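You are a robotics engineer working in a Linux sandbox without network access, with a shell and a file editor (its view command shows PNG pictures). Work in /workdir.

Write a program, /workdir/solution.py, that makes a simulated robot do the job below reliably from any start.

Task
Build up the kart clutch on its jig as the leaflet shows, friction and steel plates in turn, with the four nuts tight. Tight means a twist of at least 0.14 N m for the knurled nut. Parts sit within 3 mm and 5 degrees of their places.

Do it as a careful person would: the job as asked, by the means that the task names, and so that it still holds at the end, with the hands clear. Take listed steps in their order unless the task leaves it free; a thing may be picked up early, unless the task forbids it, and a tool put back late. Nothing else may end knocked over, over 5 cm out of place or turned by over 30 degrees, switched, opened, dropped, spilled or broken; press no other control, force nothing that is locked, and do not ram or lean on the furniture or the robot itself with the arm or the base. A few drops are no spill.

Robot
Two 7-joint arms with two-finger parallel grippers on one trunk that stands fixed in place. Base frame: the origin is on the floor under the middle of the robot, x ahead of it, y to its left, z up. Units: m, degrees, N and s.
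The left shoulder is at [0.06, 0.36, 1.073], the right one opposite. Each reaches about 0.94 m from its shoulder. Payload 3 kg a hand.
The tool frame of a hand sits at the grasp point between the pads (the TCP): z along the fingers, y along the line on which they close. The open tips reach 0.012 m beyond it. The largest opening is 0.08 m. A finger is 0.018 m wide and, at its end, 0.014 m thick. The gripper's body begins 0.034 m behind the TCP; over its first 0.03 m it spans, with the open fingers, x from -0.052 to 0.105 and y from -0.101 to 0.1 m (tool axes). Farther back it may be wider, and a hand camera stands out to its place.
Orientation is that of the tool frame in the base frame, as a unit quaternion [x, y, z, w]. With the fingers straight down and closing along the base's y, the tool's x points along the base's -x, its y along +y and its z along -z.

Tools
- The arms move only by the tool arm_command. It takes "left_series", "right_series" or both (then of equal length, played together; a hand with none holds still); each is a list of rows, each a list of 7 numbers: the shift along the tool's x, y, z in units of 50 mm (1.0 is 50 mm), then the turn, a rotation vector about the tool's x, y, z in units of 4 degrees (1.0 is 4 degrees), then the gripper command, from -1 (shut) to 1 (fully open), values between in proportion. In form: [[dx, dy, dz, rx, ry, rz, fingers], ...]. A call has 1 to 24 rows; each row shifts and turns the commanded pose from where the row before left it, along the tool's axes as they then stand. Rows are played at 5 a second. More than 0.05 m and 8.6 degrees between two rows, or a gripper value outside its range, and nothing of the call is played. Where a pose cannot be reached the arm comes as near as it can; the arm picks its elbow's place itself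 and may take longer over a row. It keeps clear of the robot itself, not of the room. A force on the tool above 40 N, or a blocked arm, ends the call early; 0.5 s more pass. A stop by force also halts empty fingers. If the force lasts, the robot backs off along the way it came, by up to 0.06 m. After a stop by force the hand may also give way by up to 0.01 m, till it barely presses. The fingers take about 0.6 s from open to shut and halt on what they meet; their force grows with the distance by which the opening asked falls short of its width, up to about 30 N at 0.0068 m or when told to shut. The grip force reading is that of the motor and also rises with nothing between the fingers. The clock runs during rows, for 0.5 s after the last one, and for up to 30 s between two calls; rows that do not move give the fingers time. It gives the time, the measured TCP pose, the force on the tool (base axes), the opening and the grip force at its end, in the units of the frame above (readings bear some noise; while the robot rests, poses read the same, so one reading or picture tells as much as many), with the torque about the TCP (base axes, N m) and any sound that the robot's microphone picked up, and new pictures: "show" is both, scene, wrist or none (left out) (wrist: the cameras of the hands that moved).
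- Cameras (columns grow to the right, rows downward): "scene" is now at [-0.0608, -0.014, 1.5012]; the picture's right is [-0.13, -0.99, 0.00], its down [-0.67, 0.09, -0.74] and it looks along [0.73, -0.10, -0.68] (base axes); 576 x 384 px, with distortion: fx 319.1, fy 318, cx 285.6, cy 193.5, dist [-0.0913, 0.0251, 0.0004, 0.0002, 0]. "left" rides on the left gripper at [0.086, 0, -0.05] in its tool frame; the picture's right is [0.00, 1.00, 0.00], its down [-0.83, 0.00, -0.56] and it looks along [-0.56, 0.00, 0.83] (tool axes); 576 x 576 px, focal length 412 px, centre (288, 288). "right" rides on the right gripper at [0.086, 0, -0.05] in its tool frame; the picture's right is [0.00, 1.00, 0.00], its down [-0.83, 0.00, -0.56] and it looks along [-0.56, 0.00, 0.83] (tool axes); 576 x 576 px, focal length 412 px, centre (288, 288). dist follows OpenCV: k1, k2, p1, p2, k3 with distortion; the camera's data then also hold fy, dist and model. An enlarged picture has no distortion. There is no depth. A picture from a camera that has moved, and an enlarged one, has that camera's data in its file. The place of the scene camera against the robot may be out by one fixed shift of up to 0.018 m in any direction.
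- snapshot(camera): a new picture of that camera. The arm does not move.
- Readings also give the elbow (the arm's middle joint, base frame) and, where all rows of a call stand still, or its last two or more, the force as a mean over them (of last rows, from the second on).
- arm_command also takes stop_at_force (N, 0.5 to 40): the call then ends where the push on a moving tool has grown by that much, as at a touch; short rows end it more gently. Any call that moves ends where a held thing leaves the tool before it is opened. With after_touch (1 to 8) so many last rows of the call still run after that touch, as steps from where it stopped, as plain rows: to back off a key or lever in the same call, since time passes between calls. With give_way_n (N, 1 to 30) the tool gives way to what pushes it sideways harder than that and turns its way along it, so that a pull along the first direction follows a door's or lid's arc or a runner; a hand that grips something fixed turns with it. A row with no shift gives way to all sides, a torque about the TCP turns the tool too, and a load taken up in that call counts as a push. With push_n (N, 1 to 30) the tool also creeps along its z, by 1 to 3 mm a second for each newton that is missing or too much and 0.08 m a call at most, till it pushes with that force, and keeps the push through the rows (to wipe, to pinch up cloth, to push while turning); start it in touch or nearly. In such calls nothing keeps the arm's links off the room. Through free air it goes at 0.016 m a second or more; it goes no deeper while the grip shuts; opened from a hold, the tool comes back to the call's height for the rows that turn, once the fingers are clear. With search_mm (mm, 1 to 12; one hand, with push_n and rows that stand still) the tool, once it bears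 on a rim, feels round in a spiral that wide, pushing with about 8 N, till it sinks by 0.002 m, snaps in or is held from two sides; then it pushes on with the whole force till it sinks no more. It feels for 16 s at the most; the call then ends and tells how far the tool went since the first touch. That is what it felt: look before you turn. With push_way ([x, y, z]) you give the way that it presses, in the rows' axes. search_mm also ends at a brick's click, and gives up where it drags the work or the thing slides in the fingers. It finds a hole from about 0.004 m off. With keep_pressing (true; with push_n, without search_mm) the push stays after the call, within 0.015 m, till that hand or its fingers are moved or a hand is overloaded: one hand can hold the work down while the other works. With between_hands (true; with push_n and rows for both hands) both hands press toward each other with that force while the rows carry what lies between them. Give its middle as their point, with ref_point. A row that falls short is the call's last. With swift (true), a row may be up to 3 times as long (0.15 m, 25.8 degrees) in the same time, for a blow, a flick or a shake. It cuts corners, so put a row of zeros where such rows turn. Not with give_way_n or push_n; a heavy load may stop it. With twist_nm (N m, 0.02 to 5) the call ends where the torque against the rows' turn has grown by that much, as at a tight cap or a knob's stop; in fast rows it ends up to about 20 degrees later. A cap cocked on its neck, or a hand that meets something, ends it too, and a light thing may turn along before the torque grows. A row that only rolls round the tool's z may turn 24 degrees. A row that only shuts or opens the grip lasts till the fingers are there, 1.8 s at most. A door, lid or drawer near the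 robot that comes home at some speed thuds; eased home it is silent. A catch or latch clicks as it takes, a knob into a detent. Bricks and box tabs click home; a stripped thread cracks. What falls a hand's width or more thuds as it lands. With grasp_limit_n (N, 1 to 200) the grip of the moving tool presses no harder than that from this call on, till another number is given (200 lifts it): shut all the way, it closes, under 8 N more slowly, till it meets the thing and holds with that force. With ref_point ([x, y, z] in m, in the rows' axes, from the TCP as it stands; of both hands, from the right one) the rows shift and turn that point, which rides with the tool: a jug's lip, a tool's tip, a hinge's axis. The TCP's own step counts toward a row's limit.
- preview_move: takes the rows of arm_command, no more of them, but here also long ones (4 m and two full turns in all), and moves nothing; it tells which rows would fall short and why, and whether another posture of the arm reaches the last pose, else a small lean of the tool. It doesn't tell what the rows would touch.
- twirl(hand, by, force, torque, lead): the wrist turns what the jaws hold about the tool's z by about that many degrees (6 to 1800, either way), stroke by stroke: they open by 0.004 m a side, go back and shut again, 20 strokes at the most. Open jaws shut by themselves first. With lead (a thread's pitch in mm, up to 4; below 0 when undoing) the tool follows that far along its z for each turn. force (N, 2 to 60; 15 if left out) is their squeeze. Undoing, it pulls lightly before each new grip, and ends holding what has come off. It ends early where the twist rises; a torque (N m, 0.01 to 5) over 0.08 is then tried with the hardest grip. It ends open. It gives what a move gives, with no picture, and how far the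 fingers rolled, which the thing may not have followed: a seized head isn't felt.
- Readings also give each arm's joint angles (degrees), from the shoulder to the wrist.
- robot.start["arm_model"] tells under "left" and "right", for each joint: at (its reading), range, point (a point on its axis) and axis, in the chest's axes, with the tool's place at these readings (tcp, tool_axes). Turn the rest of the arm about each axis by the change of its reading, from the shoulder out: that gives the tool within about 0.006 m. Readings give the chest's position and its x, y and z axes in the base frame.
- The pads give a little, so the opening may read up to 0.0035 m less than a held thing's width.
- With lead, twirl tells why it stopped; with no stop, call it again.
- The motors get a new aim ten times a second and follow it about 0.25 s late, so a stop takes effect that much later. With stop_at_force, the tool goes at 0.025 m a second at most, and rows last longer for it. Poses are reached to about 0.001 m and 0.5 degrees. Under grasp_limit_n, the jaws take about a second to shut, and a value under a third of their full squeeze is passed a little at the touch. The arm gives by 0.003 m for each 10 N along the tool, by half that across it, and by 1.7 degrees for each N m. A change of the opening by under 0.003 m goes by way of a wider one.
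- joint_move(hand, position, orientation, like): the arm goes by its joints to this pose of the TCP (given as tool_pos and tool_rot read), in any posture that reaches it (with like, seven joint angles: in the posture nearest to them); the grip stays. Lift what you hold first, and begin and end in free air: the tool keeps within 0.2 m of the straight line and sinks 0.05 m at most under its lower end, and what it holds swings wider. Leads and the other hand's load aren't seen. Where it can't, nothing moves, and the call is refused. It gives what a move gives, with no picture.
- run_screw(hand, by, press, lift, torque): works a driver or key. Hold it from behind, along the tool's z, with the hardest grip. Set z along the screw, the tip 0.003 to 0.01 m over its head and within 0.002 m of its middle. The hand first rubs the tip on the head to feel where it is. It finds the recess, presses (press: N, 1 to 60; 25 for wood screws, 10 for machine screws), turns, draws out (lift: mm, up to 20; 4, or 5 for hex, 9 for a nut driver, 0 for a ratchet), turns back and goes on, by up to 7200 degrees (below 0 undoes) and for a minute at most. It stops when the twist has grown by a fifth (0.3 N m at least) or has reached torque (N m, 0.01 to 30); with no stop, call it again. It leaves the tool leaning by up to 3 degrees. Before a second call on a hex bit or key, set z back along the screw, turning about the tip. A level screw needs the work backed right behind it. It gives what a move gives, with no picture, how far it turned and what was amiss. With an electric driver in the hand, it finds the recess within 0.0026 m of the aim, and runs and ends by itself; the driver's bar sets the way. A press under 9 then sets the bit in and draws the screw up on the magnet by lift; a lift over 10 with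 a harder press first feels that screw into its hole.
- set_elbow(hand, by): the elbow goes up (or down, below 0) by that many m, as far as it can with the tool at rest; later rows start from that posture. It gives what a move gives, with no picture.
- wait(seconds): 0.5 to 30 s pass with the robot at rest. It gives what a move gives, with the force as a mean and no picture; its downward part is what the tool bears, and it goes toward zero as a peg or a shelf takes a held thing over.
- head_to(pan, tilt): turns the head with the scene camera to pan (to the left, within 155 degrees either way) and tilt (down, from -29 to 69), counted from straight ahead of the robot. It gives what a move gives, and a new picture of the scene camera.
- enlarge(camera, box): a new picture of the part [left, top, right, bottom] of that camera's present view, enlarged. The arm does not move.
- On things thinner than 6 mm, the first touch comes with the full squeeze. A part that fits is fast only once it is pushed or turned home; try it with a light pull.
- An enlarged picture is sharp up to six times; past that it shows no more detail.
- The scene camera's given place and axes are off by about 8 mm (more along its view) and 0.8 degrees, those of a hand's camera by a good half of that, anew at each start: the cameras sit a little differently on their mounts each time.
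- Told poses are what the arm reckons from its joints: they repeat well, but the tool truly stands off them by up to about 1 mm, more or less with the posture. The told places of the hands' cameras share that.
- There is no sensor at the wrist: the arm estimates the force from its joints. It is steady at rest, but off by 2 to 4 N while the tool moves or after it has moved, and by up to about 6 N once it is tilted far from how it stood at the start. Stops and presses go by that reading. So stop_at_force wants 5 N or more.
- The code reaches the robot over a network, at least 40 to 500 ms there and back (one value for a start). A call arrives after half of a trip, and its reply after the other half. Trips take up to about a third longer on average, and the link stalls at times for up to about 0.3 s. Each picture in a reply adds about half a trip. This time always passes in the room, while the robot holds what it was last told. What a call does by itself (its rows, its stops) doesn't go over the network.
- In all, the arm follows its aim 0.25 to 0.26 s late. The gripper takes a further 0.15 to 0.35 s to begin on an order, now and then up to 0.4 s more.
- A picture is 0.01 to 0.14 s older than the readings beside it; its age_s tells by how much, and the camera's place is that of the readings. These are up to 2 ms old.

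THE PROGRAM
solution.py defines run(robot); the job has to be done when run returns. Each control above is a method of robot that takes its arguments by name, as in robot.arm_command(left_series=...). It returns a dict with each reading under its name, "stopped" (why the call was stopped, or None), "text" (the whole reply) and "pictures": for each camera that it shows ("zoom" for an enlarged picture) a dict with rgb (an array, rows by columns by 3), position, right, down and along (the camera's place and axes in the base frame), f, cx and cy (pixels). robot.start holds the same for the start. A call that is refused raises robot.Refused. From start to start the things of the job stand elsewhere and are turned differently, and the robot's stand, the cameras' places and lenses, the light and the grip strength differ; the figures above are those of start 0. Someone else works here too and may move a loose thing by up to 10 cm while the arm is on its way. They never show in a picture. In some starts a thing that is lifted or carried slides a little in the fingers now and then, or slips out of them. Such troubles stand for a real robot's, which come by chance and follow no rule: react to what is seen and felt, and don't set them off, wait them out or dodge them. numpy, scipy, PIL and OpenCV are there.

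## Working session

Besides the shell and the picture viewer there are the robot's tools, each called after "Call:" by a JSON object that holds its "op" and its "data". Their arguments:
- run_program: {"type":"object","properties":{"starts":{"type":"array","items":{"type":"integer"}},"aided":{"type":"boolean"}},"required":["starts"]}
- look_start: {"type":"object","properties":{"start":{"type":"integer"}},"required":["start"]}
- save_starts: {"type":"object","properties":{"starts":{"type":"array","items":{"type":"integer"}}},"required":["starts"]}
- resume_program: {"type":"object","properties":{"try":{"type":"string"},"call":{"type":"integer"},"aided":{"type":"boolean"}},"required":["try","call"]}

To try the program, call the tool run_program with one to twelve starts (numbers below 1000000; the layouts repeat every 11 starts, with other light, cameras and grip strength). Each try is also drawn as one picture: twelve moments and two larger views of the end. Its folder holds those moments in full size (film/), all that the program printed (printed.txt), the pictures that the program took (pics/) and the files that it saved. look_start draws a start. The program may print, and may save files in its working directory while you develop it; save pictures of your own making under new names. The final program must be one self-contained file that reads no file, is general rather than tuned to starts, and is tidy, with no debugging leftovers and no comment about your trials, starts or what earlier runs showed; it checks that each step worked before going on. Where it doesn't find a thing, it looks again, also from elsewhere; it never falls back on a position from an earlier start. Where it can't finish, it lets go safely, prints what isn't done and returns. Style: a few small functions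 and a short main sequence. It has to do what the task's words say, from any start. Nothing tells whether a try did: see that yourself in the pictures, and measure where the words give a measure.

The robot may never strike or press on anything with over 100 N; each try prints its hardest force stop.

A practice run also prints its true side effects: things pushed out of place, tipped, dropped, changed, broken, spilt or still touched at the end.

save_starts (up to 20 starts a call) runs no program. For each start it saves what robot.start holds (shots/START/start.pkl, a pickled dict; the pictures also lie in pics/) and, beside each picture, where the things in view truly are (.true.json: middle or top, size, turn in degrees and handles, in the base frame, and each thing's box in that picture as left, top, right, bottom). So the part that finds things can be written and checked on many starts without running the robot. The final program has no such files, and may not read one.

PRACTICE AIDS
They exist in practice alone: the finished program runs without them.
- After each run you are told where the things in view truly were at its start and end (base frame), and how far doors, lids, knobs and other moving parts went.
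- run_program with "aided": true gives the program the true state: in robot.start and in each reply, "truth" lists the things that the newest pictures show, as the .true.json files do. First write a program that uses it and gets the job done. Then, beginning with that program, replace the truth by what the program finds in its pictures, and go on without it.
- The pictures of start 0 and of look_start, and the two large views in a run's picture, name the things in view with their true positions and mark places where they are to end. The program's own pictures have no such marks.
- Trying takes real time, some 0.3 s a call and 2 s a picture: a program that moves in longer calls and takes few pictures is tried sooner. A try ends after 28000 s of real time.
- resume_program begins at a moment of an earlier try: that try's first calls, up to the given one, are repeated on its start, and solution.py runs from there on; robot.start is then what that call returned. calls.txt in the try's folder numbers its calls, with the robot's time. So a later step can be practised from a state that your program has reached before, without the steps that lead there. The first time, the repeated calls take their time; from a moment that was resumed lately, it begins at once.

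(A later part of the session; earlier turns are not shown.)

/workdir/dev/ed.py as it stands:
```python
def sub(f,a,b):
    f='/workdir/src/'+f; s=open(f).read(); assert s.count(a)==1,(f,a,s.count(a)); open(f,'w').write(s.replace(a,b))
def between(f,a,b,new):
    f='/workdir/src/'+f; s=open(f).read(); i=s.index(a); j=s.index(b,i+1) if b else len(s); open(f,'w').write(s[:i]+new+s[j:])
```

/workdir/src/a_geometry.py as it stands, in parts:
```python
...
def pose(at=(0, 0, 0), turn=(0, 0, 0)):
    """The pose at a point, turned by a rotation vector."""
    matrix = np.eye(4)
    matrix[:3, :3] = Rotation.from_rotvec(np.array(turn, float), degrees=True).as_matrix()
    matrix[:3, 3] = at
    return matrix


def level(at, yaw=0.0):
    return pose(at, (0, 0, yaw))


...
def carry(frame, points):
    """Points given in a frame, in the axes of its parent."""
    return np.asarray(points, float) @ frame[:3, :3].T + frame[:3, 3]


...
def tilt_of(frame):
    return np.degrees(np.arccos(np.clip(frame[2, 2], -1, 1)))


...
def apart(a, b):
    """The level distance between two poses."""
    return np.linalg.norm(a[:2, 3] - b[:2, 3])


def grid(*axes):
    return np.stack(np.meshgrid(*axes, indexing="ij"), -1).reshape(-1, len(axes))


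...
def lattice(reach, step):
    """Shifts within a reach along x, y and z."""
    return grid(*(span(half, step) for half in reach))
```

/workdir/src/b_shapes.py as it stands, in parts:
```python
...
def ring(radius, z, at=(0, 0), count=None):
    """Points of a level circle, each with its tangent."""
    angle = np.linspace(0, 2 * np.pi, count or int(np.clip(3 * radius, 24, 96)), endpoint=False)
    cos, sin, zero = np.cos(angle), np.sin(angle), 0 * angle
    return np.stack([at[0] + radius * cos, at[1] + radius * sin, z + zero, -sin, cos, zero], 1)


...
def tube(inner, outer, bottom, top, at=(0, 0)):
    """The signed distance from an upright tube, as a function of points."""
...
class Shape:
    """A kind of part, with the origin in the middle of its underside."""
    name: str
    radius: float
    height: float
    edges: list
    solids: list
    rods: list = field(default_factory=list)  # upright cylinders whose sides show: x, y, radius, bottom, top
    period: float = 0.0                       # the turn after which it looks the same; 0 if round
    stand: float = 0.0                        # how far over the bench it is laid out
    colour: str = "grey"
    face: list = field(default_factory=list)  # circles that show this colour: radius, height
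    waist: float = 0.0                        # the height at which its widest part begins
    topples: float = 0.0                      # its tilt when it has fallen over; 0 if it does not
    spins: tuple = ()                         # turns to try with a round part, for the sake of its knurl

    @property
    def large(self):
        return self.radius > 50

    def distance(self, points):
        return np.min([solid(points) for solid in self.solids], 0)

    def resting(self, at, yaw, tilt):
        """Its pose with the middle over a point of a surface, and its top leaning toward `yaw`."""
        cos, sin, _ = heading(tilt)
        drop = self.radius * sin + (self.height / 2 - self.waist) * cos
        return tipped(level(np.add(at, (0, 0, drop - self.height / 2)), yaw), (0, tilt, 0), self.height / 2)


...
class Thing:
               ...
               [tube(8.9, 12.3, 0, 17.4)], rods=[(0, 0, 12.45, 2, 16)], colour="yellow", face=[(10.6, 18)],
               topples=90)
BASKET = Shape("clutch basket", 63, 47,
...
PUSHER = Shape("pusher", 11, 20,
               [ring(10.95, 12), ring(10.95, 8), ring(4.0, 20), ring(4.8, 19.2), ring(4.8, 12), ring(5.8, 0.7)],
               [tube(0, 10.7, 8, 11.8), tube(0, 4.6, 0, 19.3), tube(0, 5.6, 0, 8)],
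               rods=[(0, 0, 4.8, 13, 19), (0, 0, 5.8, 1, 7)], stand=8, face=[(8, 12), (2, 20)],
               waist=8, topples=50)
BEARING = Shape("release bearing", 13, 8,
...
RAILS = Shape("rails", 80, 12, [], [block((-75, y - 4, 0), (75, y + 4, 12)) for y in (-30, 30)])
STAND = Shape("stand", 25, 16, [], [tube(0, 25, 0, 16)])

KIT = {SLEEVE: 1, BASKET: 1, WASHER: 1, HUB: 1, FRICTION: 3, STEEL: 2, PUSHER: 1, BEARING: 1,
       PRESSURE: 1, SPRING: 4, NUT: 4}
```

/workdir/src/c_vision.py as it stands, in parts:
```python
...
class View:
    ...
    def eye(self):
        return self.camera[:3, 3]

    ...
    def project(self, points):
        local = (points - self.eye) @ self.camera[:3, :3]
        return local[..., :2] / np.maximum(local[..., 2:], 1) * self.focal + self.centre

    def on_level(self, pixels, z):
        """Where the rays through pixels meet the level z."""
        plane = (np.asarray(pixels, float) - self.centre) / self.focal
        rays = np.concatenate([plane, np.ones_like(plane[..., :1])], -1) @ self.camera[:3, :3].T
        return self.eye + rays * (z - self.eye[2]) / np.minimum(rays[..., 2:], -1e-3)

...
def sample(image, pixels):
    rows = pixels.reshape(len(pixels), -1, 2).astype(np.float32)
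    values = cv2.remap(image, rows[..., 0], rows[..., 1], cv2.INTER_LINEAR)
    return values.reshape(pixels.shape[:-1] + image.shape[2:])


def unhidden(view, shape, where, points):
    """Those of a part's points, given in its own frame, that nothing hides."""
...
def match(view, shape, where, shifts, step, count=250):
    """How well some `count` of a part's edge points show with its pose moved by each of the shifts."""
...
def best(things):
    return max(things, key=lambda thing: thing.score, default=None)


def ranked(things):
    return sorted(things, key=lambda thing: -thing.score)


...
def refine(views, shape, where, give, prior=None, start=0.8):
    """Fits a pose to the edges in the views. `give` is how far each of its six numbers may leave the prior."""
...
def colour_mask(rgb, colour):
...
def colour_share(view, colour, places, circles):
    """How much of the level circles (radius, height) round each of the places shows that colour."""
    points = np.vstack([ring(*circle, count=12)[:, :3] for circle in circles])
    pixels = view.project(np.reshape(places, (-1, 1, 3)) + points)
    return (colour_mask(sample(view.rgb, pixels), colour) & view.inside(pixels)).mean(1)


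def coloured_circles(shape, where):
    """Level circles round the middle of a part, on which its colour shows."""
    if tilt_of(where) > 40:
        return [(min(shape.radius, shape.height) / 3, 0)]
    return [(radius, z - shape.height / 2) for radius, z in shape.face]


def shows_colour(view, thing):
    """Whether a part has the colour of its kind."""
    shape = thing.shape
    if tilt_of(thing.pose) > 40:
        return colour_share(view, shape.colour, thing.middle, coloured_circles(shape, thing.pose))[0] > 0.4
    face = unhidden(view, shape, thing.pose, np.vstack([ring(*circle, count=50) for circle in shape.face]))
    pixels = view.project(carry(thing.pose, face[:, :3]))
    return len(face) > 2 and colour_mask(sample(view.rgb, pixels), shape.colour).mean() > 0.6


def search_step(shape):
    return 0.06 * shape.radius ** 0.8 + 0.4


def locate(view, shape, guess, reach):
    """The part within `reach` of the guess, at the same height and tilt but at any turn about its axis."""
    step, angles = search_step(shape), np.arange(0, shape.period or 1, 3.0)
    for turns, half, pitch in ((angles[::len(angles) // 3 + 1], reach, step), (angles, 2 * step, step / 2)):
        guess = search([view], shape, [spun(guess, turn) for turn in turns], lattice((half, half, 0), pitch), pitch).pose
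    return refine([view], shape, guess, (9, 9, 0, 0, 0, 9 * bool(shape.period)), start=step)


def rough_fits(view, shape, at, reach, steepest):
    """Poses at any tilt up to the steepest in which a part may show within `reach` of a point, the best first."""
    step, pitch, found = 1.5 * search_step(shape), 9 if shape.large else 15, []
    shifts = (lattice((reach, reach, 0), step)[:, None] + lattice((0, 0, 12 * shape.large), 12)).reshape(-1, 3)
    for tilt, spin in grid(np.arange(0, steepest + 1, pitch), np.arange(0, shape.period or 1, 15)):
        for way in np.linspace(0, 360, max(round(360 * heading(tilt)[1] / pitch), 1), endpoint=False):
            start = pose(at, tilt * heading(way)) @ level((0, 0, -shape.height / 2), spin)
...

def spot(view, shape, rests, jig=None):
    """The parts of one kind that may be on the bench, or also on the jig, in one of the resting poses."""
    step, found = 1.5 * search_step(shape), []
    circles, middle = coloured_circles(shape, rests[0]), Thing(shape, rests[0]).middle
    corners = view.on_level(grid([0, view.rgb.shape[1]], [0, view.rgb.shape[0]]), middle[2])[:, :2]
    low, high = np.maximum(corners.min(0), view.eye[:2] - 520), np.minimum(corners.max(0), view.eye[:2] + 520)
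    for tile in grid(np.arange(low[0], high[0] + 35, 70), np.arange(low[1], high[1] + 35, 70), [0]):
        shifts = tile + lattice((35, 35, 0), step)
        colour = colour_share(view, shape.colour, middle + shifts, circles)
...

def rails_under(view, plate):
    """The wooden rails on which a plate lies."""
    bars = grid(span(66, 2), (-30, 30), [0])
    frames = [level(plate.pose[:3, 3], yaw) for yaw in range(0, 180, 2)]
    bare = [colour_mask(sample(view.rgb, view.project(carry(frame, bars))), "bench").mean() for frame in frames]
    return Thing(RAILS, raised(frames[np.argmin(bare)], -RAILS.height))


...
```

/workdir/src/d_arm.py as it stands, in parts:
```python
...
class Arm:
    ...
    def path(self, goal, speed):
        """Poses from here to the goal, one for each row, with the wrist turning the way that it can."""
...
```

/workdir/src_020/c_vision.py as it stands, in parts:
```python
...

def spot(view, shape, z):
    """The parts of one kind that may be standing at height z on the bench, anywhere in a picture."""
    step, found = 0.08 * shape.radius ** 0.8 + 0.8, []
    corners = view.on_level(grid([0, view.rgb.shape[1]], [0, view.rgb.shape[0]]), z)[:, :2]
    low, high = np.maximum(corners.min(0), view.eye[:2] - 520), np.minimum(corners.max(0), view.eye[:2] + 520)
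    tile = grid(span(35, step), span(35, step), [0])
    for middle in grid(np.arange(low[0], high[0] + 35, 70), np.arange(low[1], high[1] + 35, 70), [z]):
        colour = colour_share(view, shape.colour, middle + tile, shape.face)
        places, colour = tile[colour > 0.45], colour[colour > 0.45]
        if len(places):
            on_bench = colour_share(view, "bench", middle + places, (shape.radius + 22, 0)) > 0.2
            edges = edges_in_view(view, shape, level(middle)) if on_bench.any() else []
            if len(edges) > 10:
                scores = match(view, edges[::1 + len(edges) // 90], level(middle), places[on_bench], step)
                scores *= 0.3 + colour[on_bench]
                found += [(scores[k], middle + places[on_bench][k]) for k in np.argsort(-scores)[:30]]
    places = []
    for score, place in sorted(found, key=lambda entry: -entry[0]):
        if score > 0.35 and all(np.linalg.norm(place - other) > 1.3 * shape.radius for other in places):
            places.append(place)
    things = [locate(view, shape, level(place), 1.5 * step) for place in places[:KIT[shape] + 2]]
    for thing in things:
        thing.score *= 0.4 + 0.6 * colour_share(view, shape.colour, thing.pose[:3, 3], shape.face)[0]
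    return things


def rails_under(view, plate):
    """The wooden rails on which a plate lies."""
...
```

View /workdir/tmp/a.png

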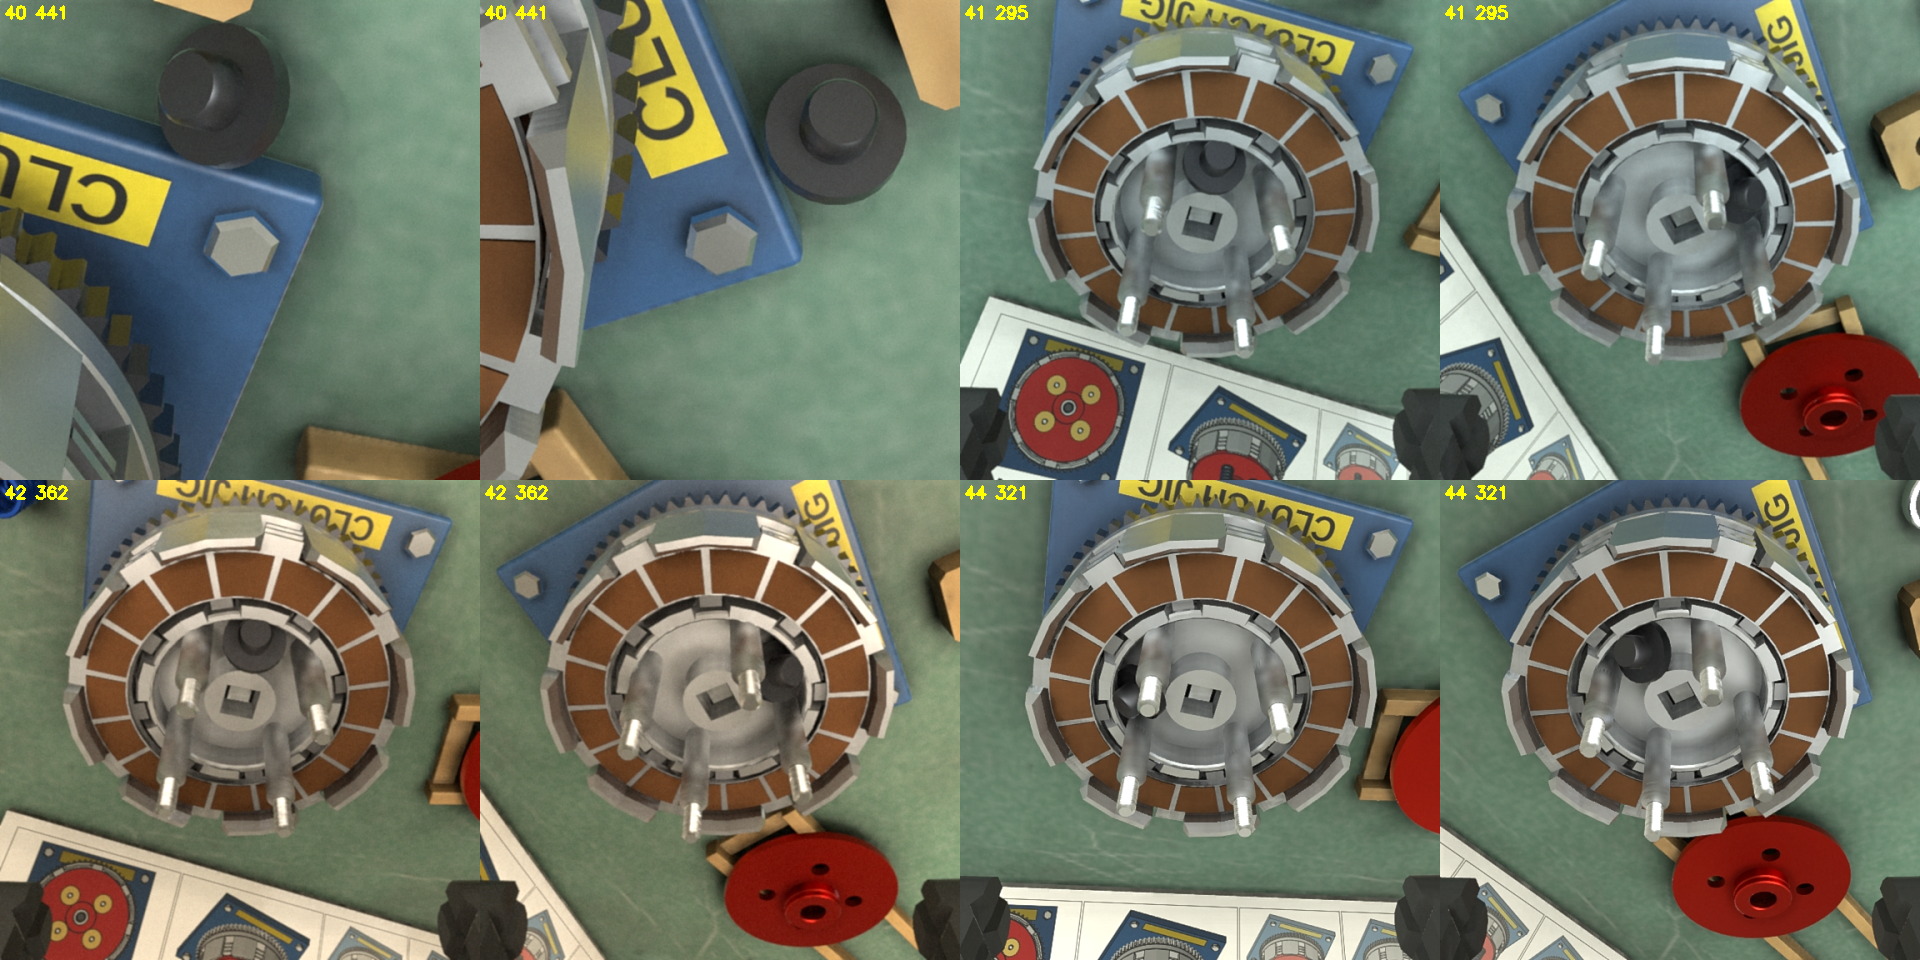

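```bash
cd /workdir && ls src && python3 dev/brief.py 031 2>&1 | grep -v "^    X" | cut -c1-230 | head -n 90
```

```text
a_geometry.py
b_shapes.py
c_vision.py
d_arm.py
e_bench.py
f_handling.py
g_nuts.py
h_main.py
== 031_start37
<<drops {8: 0.81, 10: 0.07, 12: 0.48, 14: 0.3}>> <<felt True 739.8 739.41 [ 0.1 -0.3  1.6]>> S20
56 basket r 0 h0.13 [3.95, -6.25, -0.0] <<the clutch basket is not where it was>> s0.22 dz-0.01 t0.5 s0.16 dz-0.16 t0.2 
208 friction plate l 14 h0.63 gap53.8 <<DROP friction plate 0.81 [721.37  56.84 848.41]>> TEXT: | head pan, tilt: [-7.5, 42.8] | heard: thud <<it was dropped for a test>> s0.24 dz-0.42 t0.7 s0.18 dz-0.08 t0.5 
276 release bearing r 4 h0.86 gap24.9 <<DROP release bearing 0.07 [ 712.94 -185.84  767.4 ]>> <<it was dropped for a test>> s0.37 dz24.41 t0.2 s0.23 dz37.28 t0.7 
304 release bearing r 4 h0.86 <<the fingers met something beside the release bearing>> s0.36 dz24.16 t0.2 s0.16 dz0.14 t0.2 
327 release bearing r 4 h0.86 <<the fingers met something beside the release bearing>> s0.36 dz24.13 t0.3 s0.16 dz0.2 t0.2 
350 release bearing r 4 h0.86 <<the fingers met something beside the release bearing>> s0.35 dz24.61 t0.7 s0.23 dz36.88 t0.5 
   Stopped, as the release bearing could not be built in. Not done: release bearing, pressure plate, clutch spring, clutch spring, clutch spring, clutch spring, kn
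== 031_start38
<<drops {0: 0.39, 2: 0.61, 7: 0.65, 8: 0.13, 11: 0.87, 12: 0.42, 15: 0.88, 16: 0.99, 17: 0.4, 18: 0.21}>> <<felt True 739.4 739.37 [-0.8 -1.5  2.1]>> S20
61 bronze sleeve r 7 h0.77 gap23.8 <<DROP bronze sleeve 0.39 [720.26 -59.39 809.9 ]>> <<it was dropped for a test>> s0.25 dz5.74 t0.6 s0.25 dz5.25 t0.4 
117 thrust washer r 4 h0.80 gap34.0 <<DROP thrust washer 0.61 [ 766.21 -221.85  818.8 ]>> <<it was dropped for a test>> s0.31 dz-0.08 t0.3 s0.30 dz0.05 t0.1 
145 thrust washer r 7 h0.56 <<the fingers met something beside the thrust washer>> s0.32 dz0.15 t0.3 s0.30 dz-0.19 t0.3 
168 thrust washer r 7 h0.57 <<the fingers met something beside the thrust washer>> s0.32 dz0.39 t0.4 s0.29 dz0.29 t0.4 
191 thrust washer r 7 h0.56 <<the fingers met something beside the thrust washer>> s0.32 dz0.05 t0.4 s0.29 dz-0.02 t0.1 
   Stopped, as the thrust washer could not be built in. Not done: thrust washer, clutch hub, friction plate, steel plate, friction plate, steel plate, friction pla
== 031_start39
<<drops {0: 0.13, 5: 0.3, 6: 0.6, 18: 0.36}>> <<felt True 739.9 739.73 [1.5 0.  0.5]>> 
59 bronze sleeve r 7 h0.76 gap24.0 <<DROP bronze sleeve 0.13 [749.01 -43.89 774.3 ]>> <<it was dropped for a test>> s0.16 dz-0.37 t0.1 s0.18 dz0.15 t0.1 
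133 hub r 10 h0.61 gap64.4 i0.57 dz-0.15 t0.2 LOW(1.13,0.29,7.35) F-0.4 i0.57 dz-0.31 t0.5 lu LOW(0.07,0.01,-0.66) F-0.5 s0.54 dz-0.45 t0.1
169 steel plate r 4 h0.73 gap53.2 <<DROP steel plate 0.3 [ 649.25 -346.4   851.9 ]>> TEXT: | head pan, tilt: [-8.0, 42.6] | heard: thud <<it was dropped for a test>> s0.61 dz-1.82 t0.8 s0.56 dz-2.05 t0.9 
219 friction plate r 10 h0.71 lu gap80.0 <<the fingers missed the friction plate>> s0.25 dz-0.03 t0.3 s0.19 dz-0.1 t0.4 
251 friction plate r 10 h0.67 gap56.0 <<DROP friction plate 0.6 [759.23   1.36 852.78]>> TEXT: | head pan, tilt: [-8.0, 42.6] | heard: thud <<it was dropped for a test>> s0.23 dz-0.25 t0.4 s0.18 dz0.14 t0.4 
356 pusher r 4 h0.72 gap8.4 i0.58 dz0.38 t0.6 LOW(-0.24,-0.1,7.08) F0. i0.53 dz-0.16 t0.3 lu LOW(0.11,0.23,0.02) F1.4 s0.68 dz0.18 t0.3
535 nut r 10 h0.82 gap20.4 <<DROP knurled nut 0.36 [ 647.26 -257.76  861.7 ]>> TEXT: | head pan, tilt: [-8.0, 42.6] | heard: thud <<it was dropped for a test>> s0.36 dz38.29 t0.5 s0.40 dz32.27 t0.2 
   The clutch is built up and its four nuts are tight.
== 031_start40
<<drops {0: 0.94, 2: 0.02, 4: 0.62, 6: 0.03, 9: 0.5, 10: 0.49, 17: 0.61}>> <<felt True 739.4 738.96 [-2.  -0.1 -0.7]>> 
67 bronze sleeve r 7 h0.68 gap24.1 <<DROP bronze sleeve 0.94 [ 834.36 -170.16  800.5 ]>> <<it was dropped for a test>> s0.68 dz-0.47 t0.1
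98 thrust washer r 4 h0.74 gap34.3 <<DROP thrust washer 0.02 [ 719.97 -291.72  754.9 ]>> <<it was dropped for a test>> s0.25 dz0.2 t0.1 s0.23 dz0.52 t0.2 
154 friction plate r 4 h0.66 gap52.8 <<DROP friction plate 0.62 [744.48 -59.92 851.8 ]>> TEXT: | head pan, tilt: [-9.4, 44.1] | heard: thud <<it was dropped for a test>> s0.17 dz0.4 t0.4 s0.12 dz-0.09 t0.2 
225 friction plate l 0 h0.62 [3.09, -1.82, 0.0] gap52.8 <<DROP friction plate 0.03 [671.53 209.93 764.4 ]>> <<it was dropped for a test>> s0.19 dz-0.07 t0.6 s0.17 dz0.28 t0.4 
260 friction plate l 0 h0.63 [3.45, -1.78, 0.0] gap52.8 i0.57 dz0.77 t0.6 LOW(-0.46,-0.36,0.99) F2.5
315 friction plate l 7 h0.62 [3.18, -1.5, 0.0] gap52.8 i0.59 dz0.85 t0.2 lu LOW(0.39,-0.27,1.15) F2.7
351 pusher r 7 h0.61 gap8.4 <<DROP pusher 0.5 [ 736.6  -143.78  852.43]>> TEXT: | head pan, tilt: [-9.4, 44.1] | heard: thud <<it was dropped for a test>> s0.27 dz-2.4 t1.1 s0.23 dz-2.22 t0.4 
   Stopped, as the pusher could not be built in. Not done: pusher, release bearing, pressure plate, clutch spring, clutch spring, clutch spring, clutch spring, knu
== 031_start41
<<drops {2: 0.9, 3: 0.39, 6: 0.88, 9: 0.61, 13: 0.61, 14: 0.2, 15: 0.02, 17: 0.79, 18: 0.53}>> <<felt True 739.8 740.23 [-1.4  1.5  0.9]>> 
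78 thrust washer r 4 h0.77 gap34.3 <<DROP thrust washer 0.9 [ 835.21 -169.53  808.3 ]>> <<it was dropped for a test>> s0.69 dz0.27 t0.9
95 hub r 7 h0.63 gap64.4 <<DROP clutch hub 0.39 [ 832.79 -490.81  818.7 ]>> <<it was dropped for a test>> s0.13 dz-0.41 t0.2 s0.11 dz0.08 t0.3 
168 friction plate r 7 h0.67 gap52.5 <<DROP friction plate 0.88 [ 835.63 -169.95  837.7 ]>> <<it was dropped for a test>> s0.63 dz-0.41 t0.2
238 pusher r 7 h0.62 gap8.6 <<DROP pusher 0.61 [ 785.93 -152.58  852.79]>> <<it was dropped for a test>> s0.29 dz-1.68 t1.3 s0.25 dz38.52 t1.1 
   Stopped, as the pusher could not be built in. Not done: pusher, release bearing, pressure plate, clutch spring, clutch spring, clutch spring, clutch spring, knu
== 031_start42
<<drops {2: 0.72, 9: 0.65, 12: 0.62, 13: 0.47, 16: 0.17, 18: 0.93, 19: 0.16}>> <<felt True 739.7 739.78 [ 0.1 -0.2 -0.6]>> 
106 thrust washer r 4 h0.69 gap34.2 <<DROP thrust washer 0.72 [ 822.02 -182.3   818.4 ]>> <<it was dropped for a test>> s0.25 dz-0.15 t0.4 s0.51 dz1.01 t1.6
124 hub r 7 h0.56 gap64.4 i0.50 dz-0.29 t0.1 LOW(0.57,0.68,12.32) F-1.1 i0.51 dz-0.18 t0.2 LOW(-0.06,0.2,12.13) F0. i0.51 dz0.31 t0.3 LOW(-0.12,0.19,12.64) F-0.8 i0.51 dz0.02 t0.3 LOW(0.76,-0.29,12.47) F-1.5 i0.50 dz-0.26 t0.4 LOW
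311 pusher r 7 h0.53 lu gap8.3 <<DROP pusher 0.65 [ 796.11 -162.16  852.98]>> <<it was dropped for a test>> s0.30 dz30.76 t0.5 s0.08 dz0.28 t0.1 
   Stopped, as no pusher was found. Not done: pusher, release bearing, pressure plate, clutch spring, clutch spring, clutch spring, clutch spring, knurled nut, knu
== 031_start43
<<drops {0: 0.41, 2: 0.05, 4: 0.75, 5: 0.65, 9: 0.04, 10: 0.57, 15: 0.57, 19: 0.06}>> <<felt True 739.9 740.86 [-0.2  1.2 -0.6]>> 
75 bronze sleeve r 7 h0.67 lu gap23.7 <<DROP bronze sleeve 0.41 [757.85 -94.94 809.5 ]>> <<it was dropped for a test>> s0.24 dz4.93 t1.0 s0.25 dz6.68 t0.5 
133 thrust washer r 4 h0.76 gap34.2 <<DROP thrust washer 0.05 [ 719.49 -239.59  764.4 ]>> <<it was dropped for a test>> s0.28 dz-0.33 t0.5 s0.25 dz-0.32 t0.4 
210 friction plate r 4 h0.66 gap54.6 <<DROP friction plate 0.75 [ 823.57 -156.06  853.7 ]>> <<it was dropped for a test>> s0.15 dz-0.02 t0.4 s0.14 dz0.22 t0.1 
242 friction plate r 4 h0.62 gap56.2 i0.43 dz2.23 t0.1 LOW(0.36,-0.31,1.98) F3.5 s0.64 dz0.4 t0.2
257 steel plate r 4 h0.72 gap53.4 <<DROP steel plate 0.65 [ 770.7  -230.78  851.9 ]>> <<it was dropped for a test>> s0.44 dz-0.82 t0.1 s0.52 dz-1.71 t0.5 
314 steel plate r 4 h0.33 [-0.69, -0.84, 0.0] <<the steel plate is not where it was>> s0.42 dz-0.69 t0.2 s0.53 dz-1.58 t0.5 
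359 steel plate r 4 h0.30 [-0.73, -0.92, -0.0] <<the steel plate is not where it was>> s0.47 dz-1.05 t0.1 s0.48 dz-1.61 t0.1 
404 steel plate r 4 h0.31 [0.47, 2.85, 0.0] <<the steel plate is not where it was>> s0.50 dz-1.2 t0.1 s0.51 dz-1.6 t0.2 
   Stopped, as the steel plate could not be built in. Not done: steel plate, friction plate, steel plate, friction plate, pusher, release bearing, pressure plate, 
== 031_start44
<<drops {2: 0.18, 4: 0.95, 9: 0.73, 10: 0.07, 17: 0.1}>> <<felt True 740.1 741.33 [-0.2  2.7  2.7]>> 
76 thrust washer r 4 h0.83 gap34.2 <<DROP thrust washer 0.18 [ 722.52 -243.45  791.9 ]>> <<it was dropped for a test>> s0.24 dz-0.17 t0.1 s0.33 dz5.63 t0.6 
150 friction plate r 4 h0.72 gap52.4 <<DROP friction plate 0.95 [ 836.71 -170.12  822.4 ]>> <<it was dropped for a test>> s0.64 dz-0.1 t0.3
278 pusher r 4 h0.72 lu gap8.7 <<DROP pusher 0.73 [ 822.28 -165.01  852.67]>> <<it was dropped for a test>> s0.31 dz-2.22 t1.4 s0.24 dz29.97 t1.8 
   Stopped, as the pusher could not be built in. Not done: pusher, release bearing, pressure plate, clutch spring, clutch spring, clutch spring, clutch spring, knu
== 031_start45
<<drops {0: 0.26, 3: 0.43, 5: 0.57, 8: 0.17, 10: 0.12, 12: 0.77, 13: 0.88, 15: 0.63, 16: 0.25, 17: 0.78, 18: 0.4>> <<felt True 740.0 741.29 [ 0.4  0.9 -0.3]>> 
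71 bronze sleeve r 7 h0.69 gap24.1 <<DROP bronze sleeve 0.26 [756.   -86.38 804.5 ]>> <<it was dropped for a test>> s0.22 dz5.52 t0.8 s0.26 dz5.7 t0.4 
147 hub r 18 h0.61 gap64.3 <<DROP clutch hub 0.43 [ 861.72 -526.65  819.39]>> <<it was dropped for a test>> s0.12 dz0.36 t0.6 s0.12 dz0.16 t0.2 
205 steel plate r 4 h0.75 lu gap53.5 <<DROP steel plate 0.57 [ 735.03 -322.28  852.3 ]>> TEXT: | head pan, tilt: [-8.8, 43.7] | heard: thud <<it was dropped for a test>> s0.49 dz-0.68 t0.2 s0.51 dz-0.91 t0.2 
312 friction plate l 7 h0.61 gap54.5 <<DROP friction plate 0.17 [844.06 189.26 813.7 ]>> <<it was dropped for a test>> s0.21 dz-0. t0.4 s0.19 dz-0.05 t0.6 
402 release bearing r 4 h0.82 gap24.6 <<DROP release bearing 0.12 [ 694.68 -231.41  786.32]>> <<it was dropped for a test>> s0.28 dz24.22 t0.5 s0.17 dz-0.63 t0.1 
486 spring r 14 h0.68 gap15.7 <<DROP clutch spring 0.77 [ 840.46 -151.03  852.64]>> <<it was dropped for a test>> s0.35 dz20.12 t1.4 s0.38 dz22.46 t1.3 
570 spring r 14 h0.56 gap15.5 
586 spring r 14 h0.67 gap15.9 TEXT: the tool; the commanded pose is now the meas <<the right arm was stopped in row 8 (right hand): the held thin>> s0.35 dz19.73 t1.4 s0.40 dz22.74 t0.3 
645 spring r 14 h0.66 gap15.7 <<DROP clutch spring 0.88 [ 855.09 -188.49  844.59]>> <<it was dropped for a test>> s0.59 dz-0.4 t0.3
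662 spring r 50 h0.60 gap15.9 i0.61 dz0.46 t22.7 LOW(-0.59,0.06,0.01) F-0.8 
700 spring r 50 h0.58 gap15.8 <<DROP clutch spring 0.63 [ 696.58 -276.88  851.07]>> TEXT: | head pan, tilt: [-8.8, 43.7] | heard: thud <<it was dropped for a test>> s0.29 dz28.04 t1.0 s0.30 dz26.82 t1.1 
744 spring r 50 h0.62 lu gap15.7 i0.65 dz-1.12 t23.8 LOW(-0.02,-0.39,0.09) F-1.2 
780 nut r 12 h0.75 lu gap20.0 <<DROP knurled nut 0.25 [ 609.45 -308.67  835.1 ]>> <<it was dropped for a test>> s0.33 dz32.99 t1.1 s0.30 dz32.68 t0.7 
824 nut r 0 h0.73 gap20.0 <<DROP knurled nut 0.78 [ 801.55 -182.08  861.5 ]>> <<it was dropped for a test>> s0.41 dz18.57 t0.3 s0.27 dz-0.07 t0.2 
871 nut r 10 h0.73 gap20.7 <<DROP knurled nut 0.49 [661.3  -85.06 860.91]>> TEXT: | head pan, tilt: [-8.8, 43.7] | heard: thud <<it was dropped for a test>> s0.35 dz25.29 t0.3 s0.37 dz38.44 t0.3 
918 nut r 0 h0.75 gap20.6 <<DROP knurled nut 0.33 [ 657.61 -233.25  861.1 ]>> TEXT: | head pan, tilt: [-8.8, 43.7] | heard: thud <<it was dropped for a test>> s0.20 dz-0.06 t0.1 s0.17 dz-0.03 t0.1 
   The clutch is built up and its four nuts are tight.
== 031_start46
<<drops {3: 0.62, 9: 0.45, 10: 0.05, 12: 0.15, 15: 0.78, 16: 0.15, 17: 0.12}>> <<felt True 739.9 739.8 [-0.9 -1.1  0.9]>> 
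113 hub r -21 h0.79 gap9.3 <<DROP clutch hub 0.62 [ 858.38 -512.66  817.12]>> <<it was dropped for a test>> s0.11 dz0.2 t0.3 s0.15 dz0.04 t0.4 
189 friction plate r 10 h0.72 lu gap80.0 <<the fingers missed the friction plate>> s0.23 dz-0.32 t0.1 s0.20 dz-0.18 t0.7 
```

```bash
cd /workdir && cp -r src src_031 && python3 - <<'E'
import sys; sys.path.insert(0,'dev')
from ed import *
# ---- shapes
sub('b_shapes.py','''    topples: float = 0.0                      # its tilt when it has fallen over; 0 if it does not
''','''    steepest: float = 55.0                    # the greatest tilt at which it may come to lie
''')
sub('b_shapes.py','''    def distance(self, points):
        return np.min([solid''','''    @property
    def topples(self):
        return self.steepest >= 90

    def distance(self, points):
        return np.min([solid''')
sub('b_shapes.py','drop = self.radius * sin + (self.height / 2 - self.waist) * cos','drop = self.radius * sin + (self.height / 2 - self.waist) * abs(cos)')
s=open('src/b_shapes.py').read().replace('topples=90','steepest=90').replace('topples=50','steepest=180'); open('src/b_shapes.py','w').write(s)
sub('b_shapes.py','''               [ring(10.95, 12), ring(10.95, 8), ring(4.0, 20), ring(4.8, 19.2), ring(4.8, 12), ring(5.8, 0.7)],
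''','''               [ring(10.95, 12), ring(10.95, 8), ring(4.0, 20), ring(4.8, 19.2), ring(4.8, 12),
                ring(5.0, 0), ring(5.8, 0.7), ring(5.8, 8)],
''')
sub('b_shapes.py','STAND = Shape("stand", 25, 16, [], [tube(0, 25, 0, 16)])','STAND = Shape("stand", 32, 16, [], [tube(0, 25, 0, 16), tube(0, 32, 0, 9)])')
# ---- vision
between('c_vision.py','def coloured_circles(','def search_step(','''def shows_colour(view, thing):
    """Whether a part has the colour of its kind."""
    shape = thing.shape
    if shape.topples and tilt_of(thing.pose) > 40:
        return colour_share(view, shape.colour, thing.middle, [(min(shape.radius, shape.height) / 3, 0)])[0] > 0.4
    face = unhidden(view, shape, thing.pose, np.vstack([ring(*circle, count=50) for circle in shape.face]))
    pixels = view.project(carry(thing.pose, face[:, :3]))
    return len(face) > 2 and colour_mask(sample(view.rgb, pixels), shape.colour).mean() > 0.6


def new_patches(view, earlier, colour, z, known):
    """Area and middle of each patch of a colour, near the level z, that is new and is none of the known things."""
    pixels = np.dstack(np.indices(view.rgb.shape[:2])[::-1])
    before = sample(earlier.rgb, earlier.project(view.on_level(pixels, z)))
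    now, before = (cv2.GaussianBlur(rgb.astype(np.float32), (0, 0), 1.2) for rgb in (view.rgb, before))
    mask = ((np.linalg.norm(np.sqrt(now) - np.sqrt(before), axis=-1) > 1.2) & colour_mask(now, colour)).astype(np.uint8)
    for thing in known:
        foot = carry(thing.pose, ring(thing.shape.radius + 3, thing.shape.waist)[:, :3])
        hull = cv2.convexHull(view.project(np.vstack([thing.points, foot])).astype(np.int32))
        cv2.polylines(cv2.fillConvexPoly(mask, hull, 0), [hull], True, 0, 7)
    for operation, size in ((cv2.MORPH_OPEN, 3), (cv2.MORPH_CLOSE, 9)):
        mask = cv2.morphologyEx(mask, operation, np.ones((size, size), np.uint8))
    hulls = [cv2.convexHull(view.on_level(contour[:, 0], z)[:, :2].astype(np.float32))
             for contour in cv2.findContours(mask, cv2.RETR_EXTERNAL, cv2.CHAIN_APPROX_SIMPLE)[0]]
    return [(cv2.contourArea(hull), np.r_[cv2.minEnclosingCircle(hull)[0], z]) for hull in hulls]


''')
between('c_vision.py','def spot(','def rails_under(','''def spot(view, shape, z):
    """The parts of one kind that may stand on the bench with their undersides at the level z."""
    step, found = 1.5 * search_step(shape), []
    corners = view.on_level(grid([0, view.rgb.shape[1]], [0, view.rgb.shape[0]]), z + shape.height / 2)[:, :2]
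    low, high = np.maximum(corners.min(0), view.eye[:2] - 520), np.minimum(corners.max(0), view.eye[:2] + 520)
    for tile in grid(np.arange(low[0], high[0] + 35, 70), np.arange(low[1], high[1] + 35, 70), [z]):
        shifts = lattice((35, 35, 0), step)
        colour = colour_share(view, shape.colour, tile + shifts, shape.face)
        likely = (colour > 0.45) & (colour_share(view, "bench", tile + shifts, [(shape.radius + 22, 0)]) > 0.2)
        if likely.any():
            scores = match(view, shape, level(tile), shifts[likely], step, 90) * (0.3 + colour[likely])
            found += [Thing(shape, level(tile + shifts[likely][k]), scores[k]) for k in np.argsort(-scores)[:30]]
    things = []
    for thing in ranked(found):
        if thing.score > 0.35 and all(apart(thing.pose, other.pose) > 1.3 * shape.radius for other in things):
            things.append(thing)

    def settle(guess):
        fits = [locate(view, shape, guess, 1.5 * step), refine([view], shape, guess, (9, 9, 0, 0, 0, 0), start=step)]
        for fit in fits:
            fit.score *= 0.4 + 0.6 * colour_share(view, shape.colour, fit.pose[:3, 3], shape.face)[0]
        return best(fits)

    return [settle(thing.pose) for thing in things[:KIT[shape] + 2]]


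''')
E
cat > dev/blobs.py <<'E'
exec(open('/workdir/dev/lib.py').read())
import re
for run in sorted(glob.glob('/workdir/runs/031_start*'))+sorted(glob.glob('/workdir/runs/027_start*')):
    fs=sorted(glob.glob(run+'/s[0-9]*.pkl'))
    if not fs: continue
    log=open(run+'/log.txt').read().split('\n')
    pics=sorted(glob.glob(run+'/pics/*_right.png'))
    print(run, len(fs), [f[-13:-10] for f in pics][:12])
E
python3 dev/blobs.py
```

```text
/workdir/runs/031_start37 6 ['000', '005', '047', '050', '052', '083', '086', '088', '269', '271', '273', '334']
/workdir/runs/031_start38 5 ['000', '005', '047', '050', '052', '099', '102', '104', '163', '165', '167', '188']
/workdir/runs/031_start39 6 ['000', '005', '048', '051', '053', '097', '099', '102', '226', '228', '231', '280']
/workdir/runs/031_start40 9 ['000', '005', '047', '050', '052', '140', '143', '145', '208', '210', '212', '286']
/workdir/runs/031_start41 9 ['000', '005', '047', '050', '052', '137', '139', '141', '300', '302', '305', '381']
/workdir/runs/031_start42 7 ['000', '005', '047', '050', '052', '215', '218', '220', '380', '382', '384', '438']
/workdir/runs/031_start43 11 ['000', '005', '047', '050', '052', '118', '120', '123', '180', '182', '184', '268']
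/workdir/runs/031_start44 9 ['000', '005', '047', '050', '052', '116', '118', '120', '345', '347', '349', '407']
/workdir/runs/031_start45 14 ['000', '005', '049', '052', '054', '000', '002', '004', '112', '114', '117', '196']
/workdir/runs/031_start46 6 ['000', '005', '047', '050', '052', '156', '158', '160', '245', '247', '249', '377']
/workdir/runs/027_start12 13 ['000', '004', '047', '050', '052', '097', '099', '101', '174', '176', '178', '222']
/workdir/runs/027_start13 9 ['000', '004', '047', '050', '052', '097', '099', '101', '162', '164', '166', '186']
/workdir/runs/027_start14 22 ['000', '005', '048', '051', '053', '015', '017', '019', '072', '074', '077', '134']
/workdir/runs/027_start16 11 ['000', '004', '047', '050', '052', '094', '097', '099', '157', '159', '162', '321']
/workdir/runs/027_start17 17 ['000', '005', '047', '050', '052', '107', '109', '111', '158', '160', '162', '243']
/workdir/runs/027_start18 13 ['000', '005', '047', '050', '052', '092', '095', '097', '154', '156', '158', '219']
/workdir/runs/027_start19 11 ['000', '005', '048', '051', '053', '094', '097', '099', '139', '142', '144', '224']
/workdir/runs/027_start20 5 ['000', '005', '047', '050', '052', '112', '115', '117', '161', '163', '165', '304']
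```

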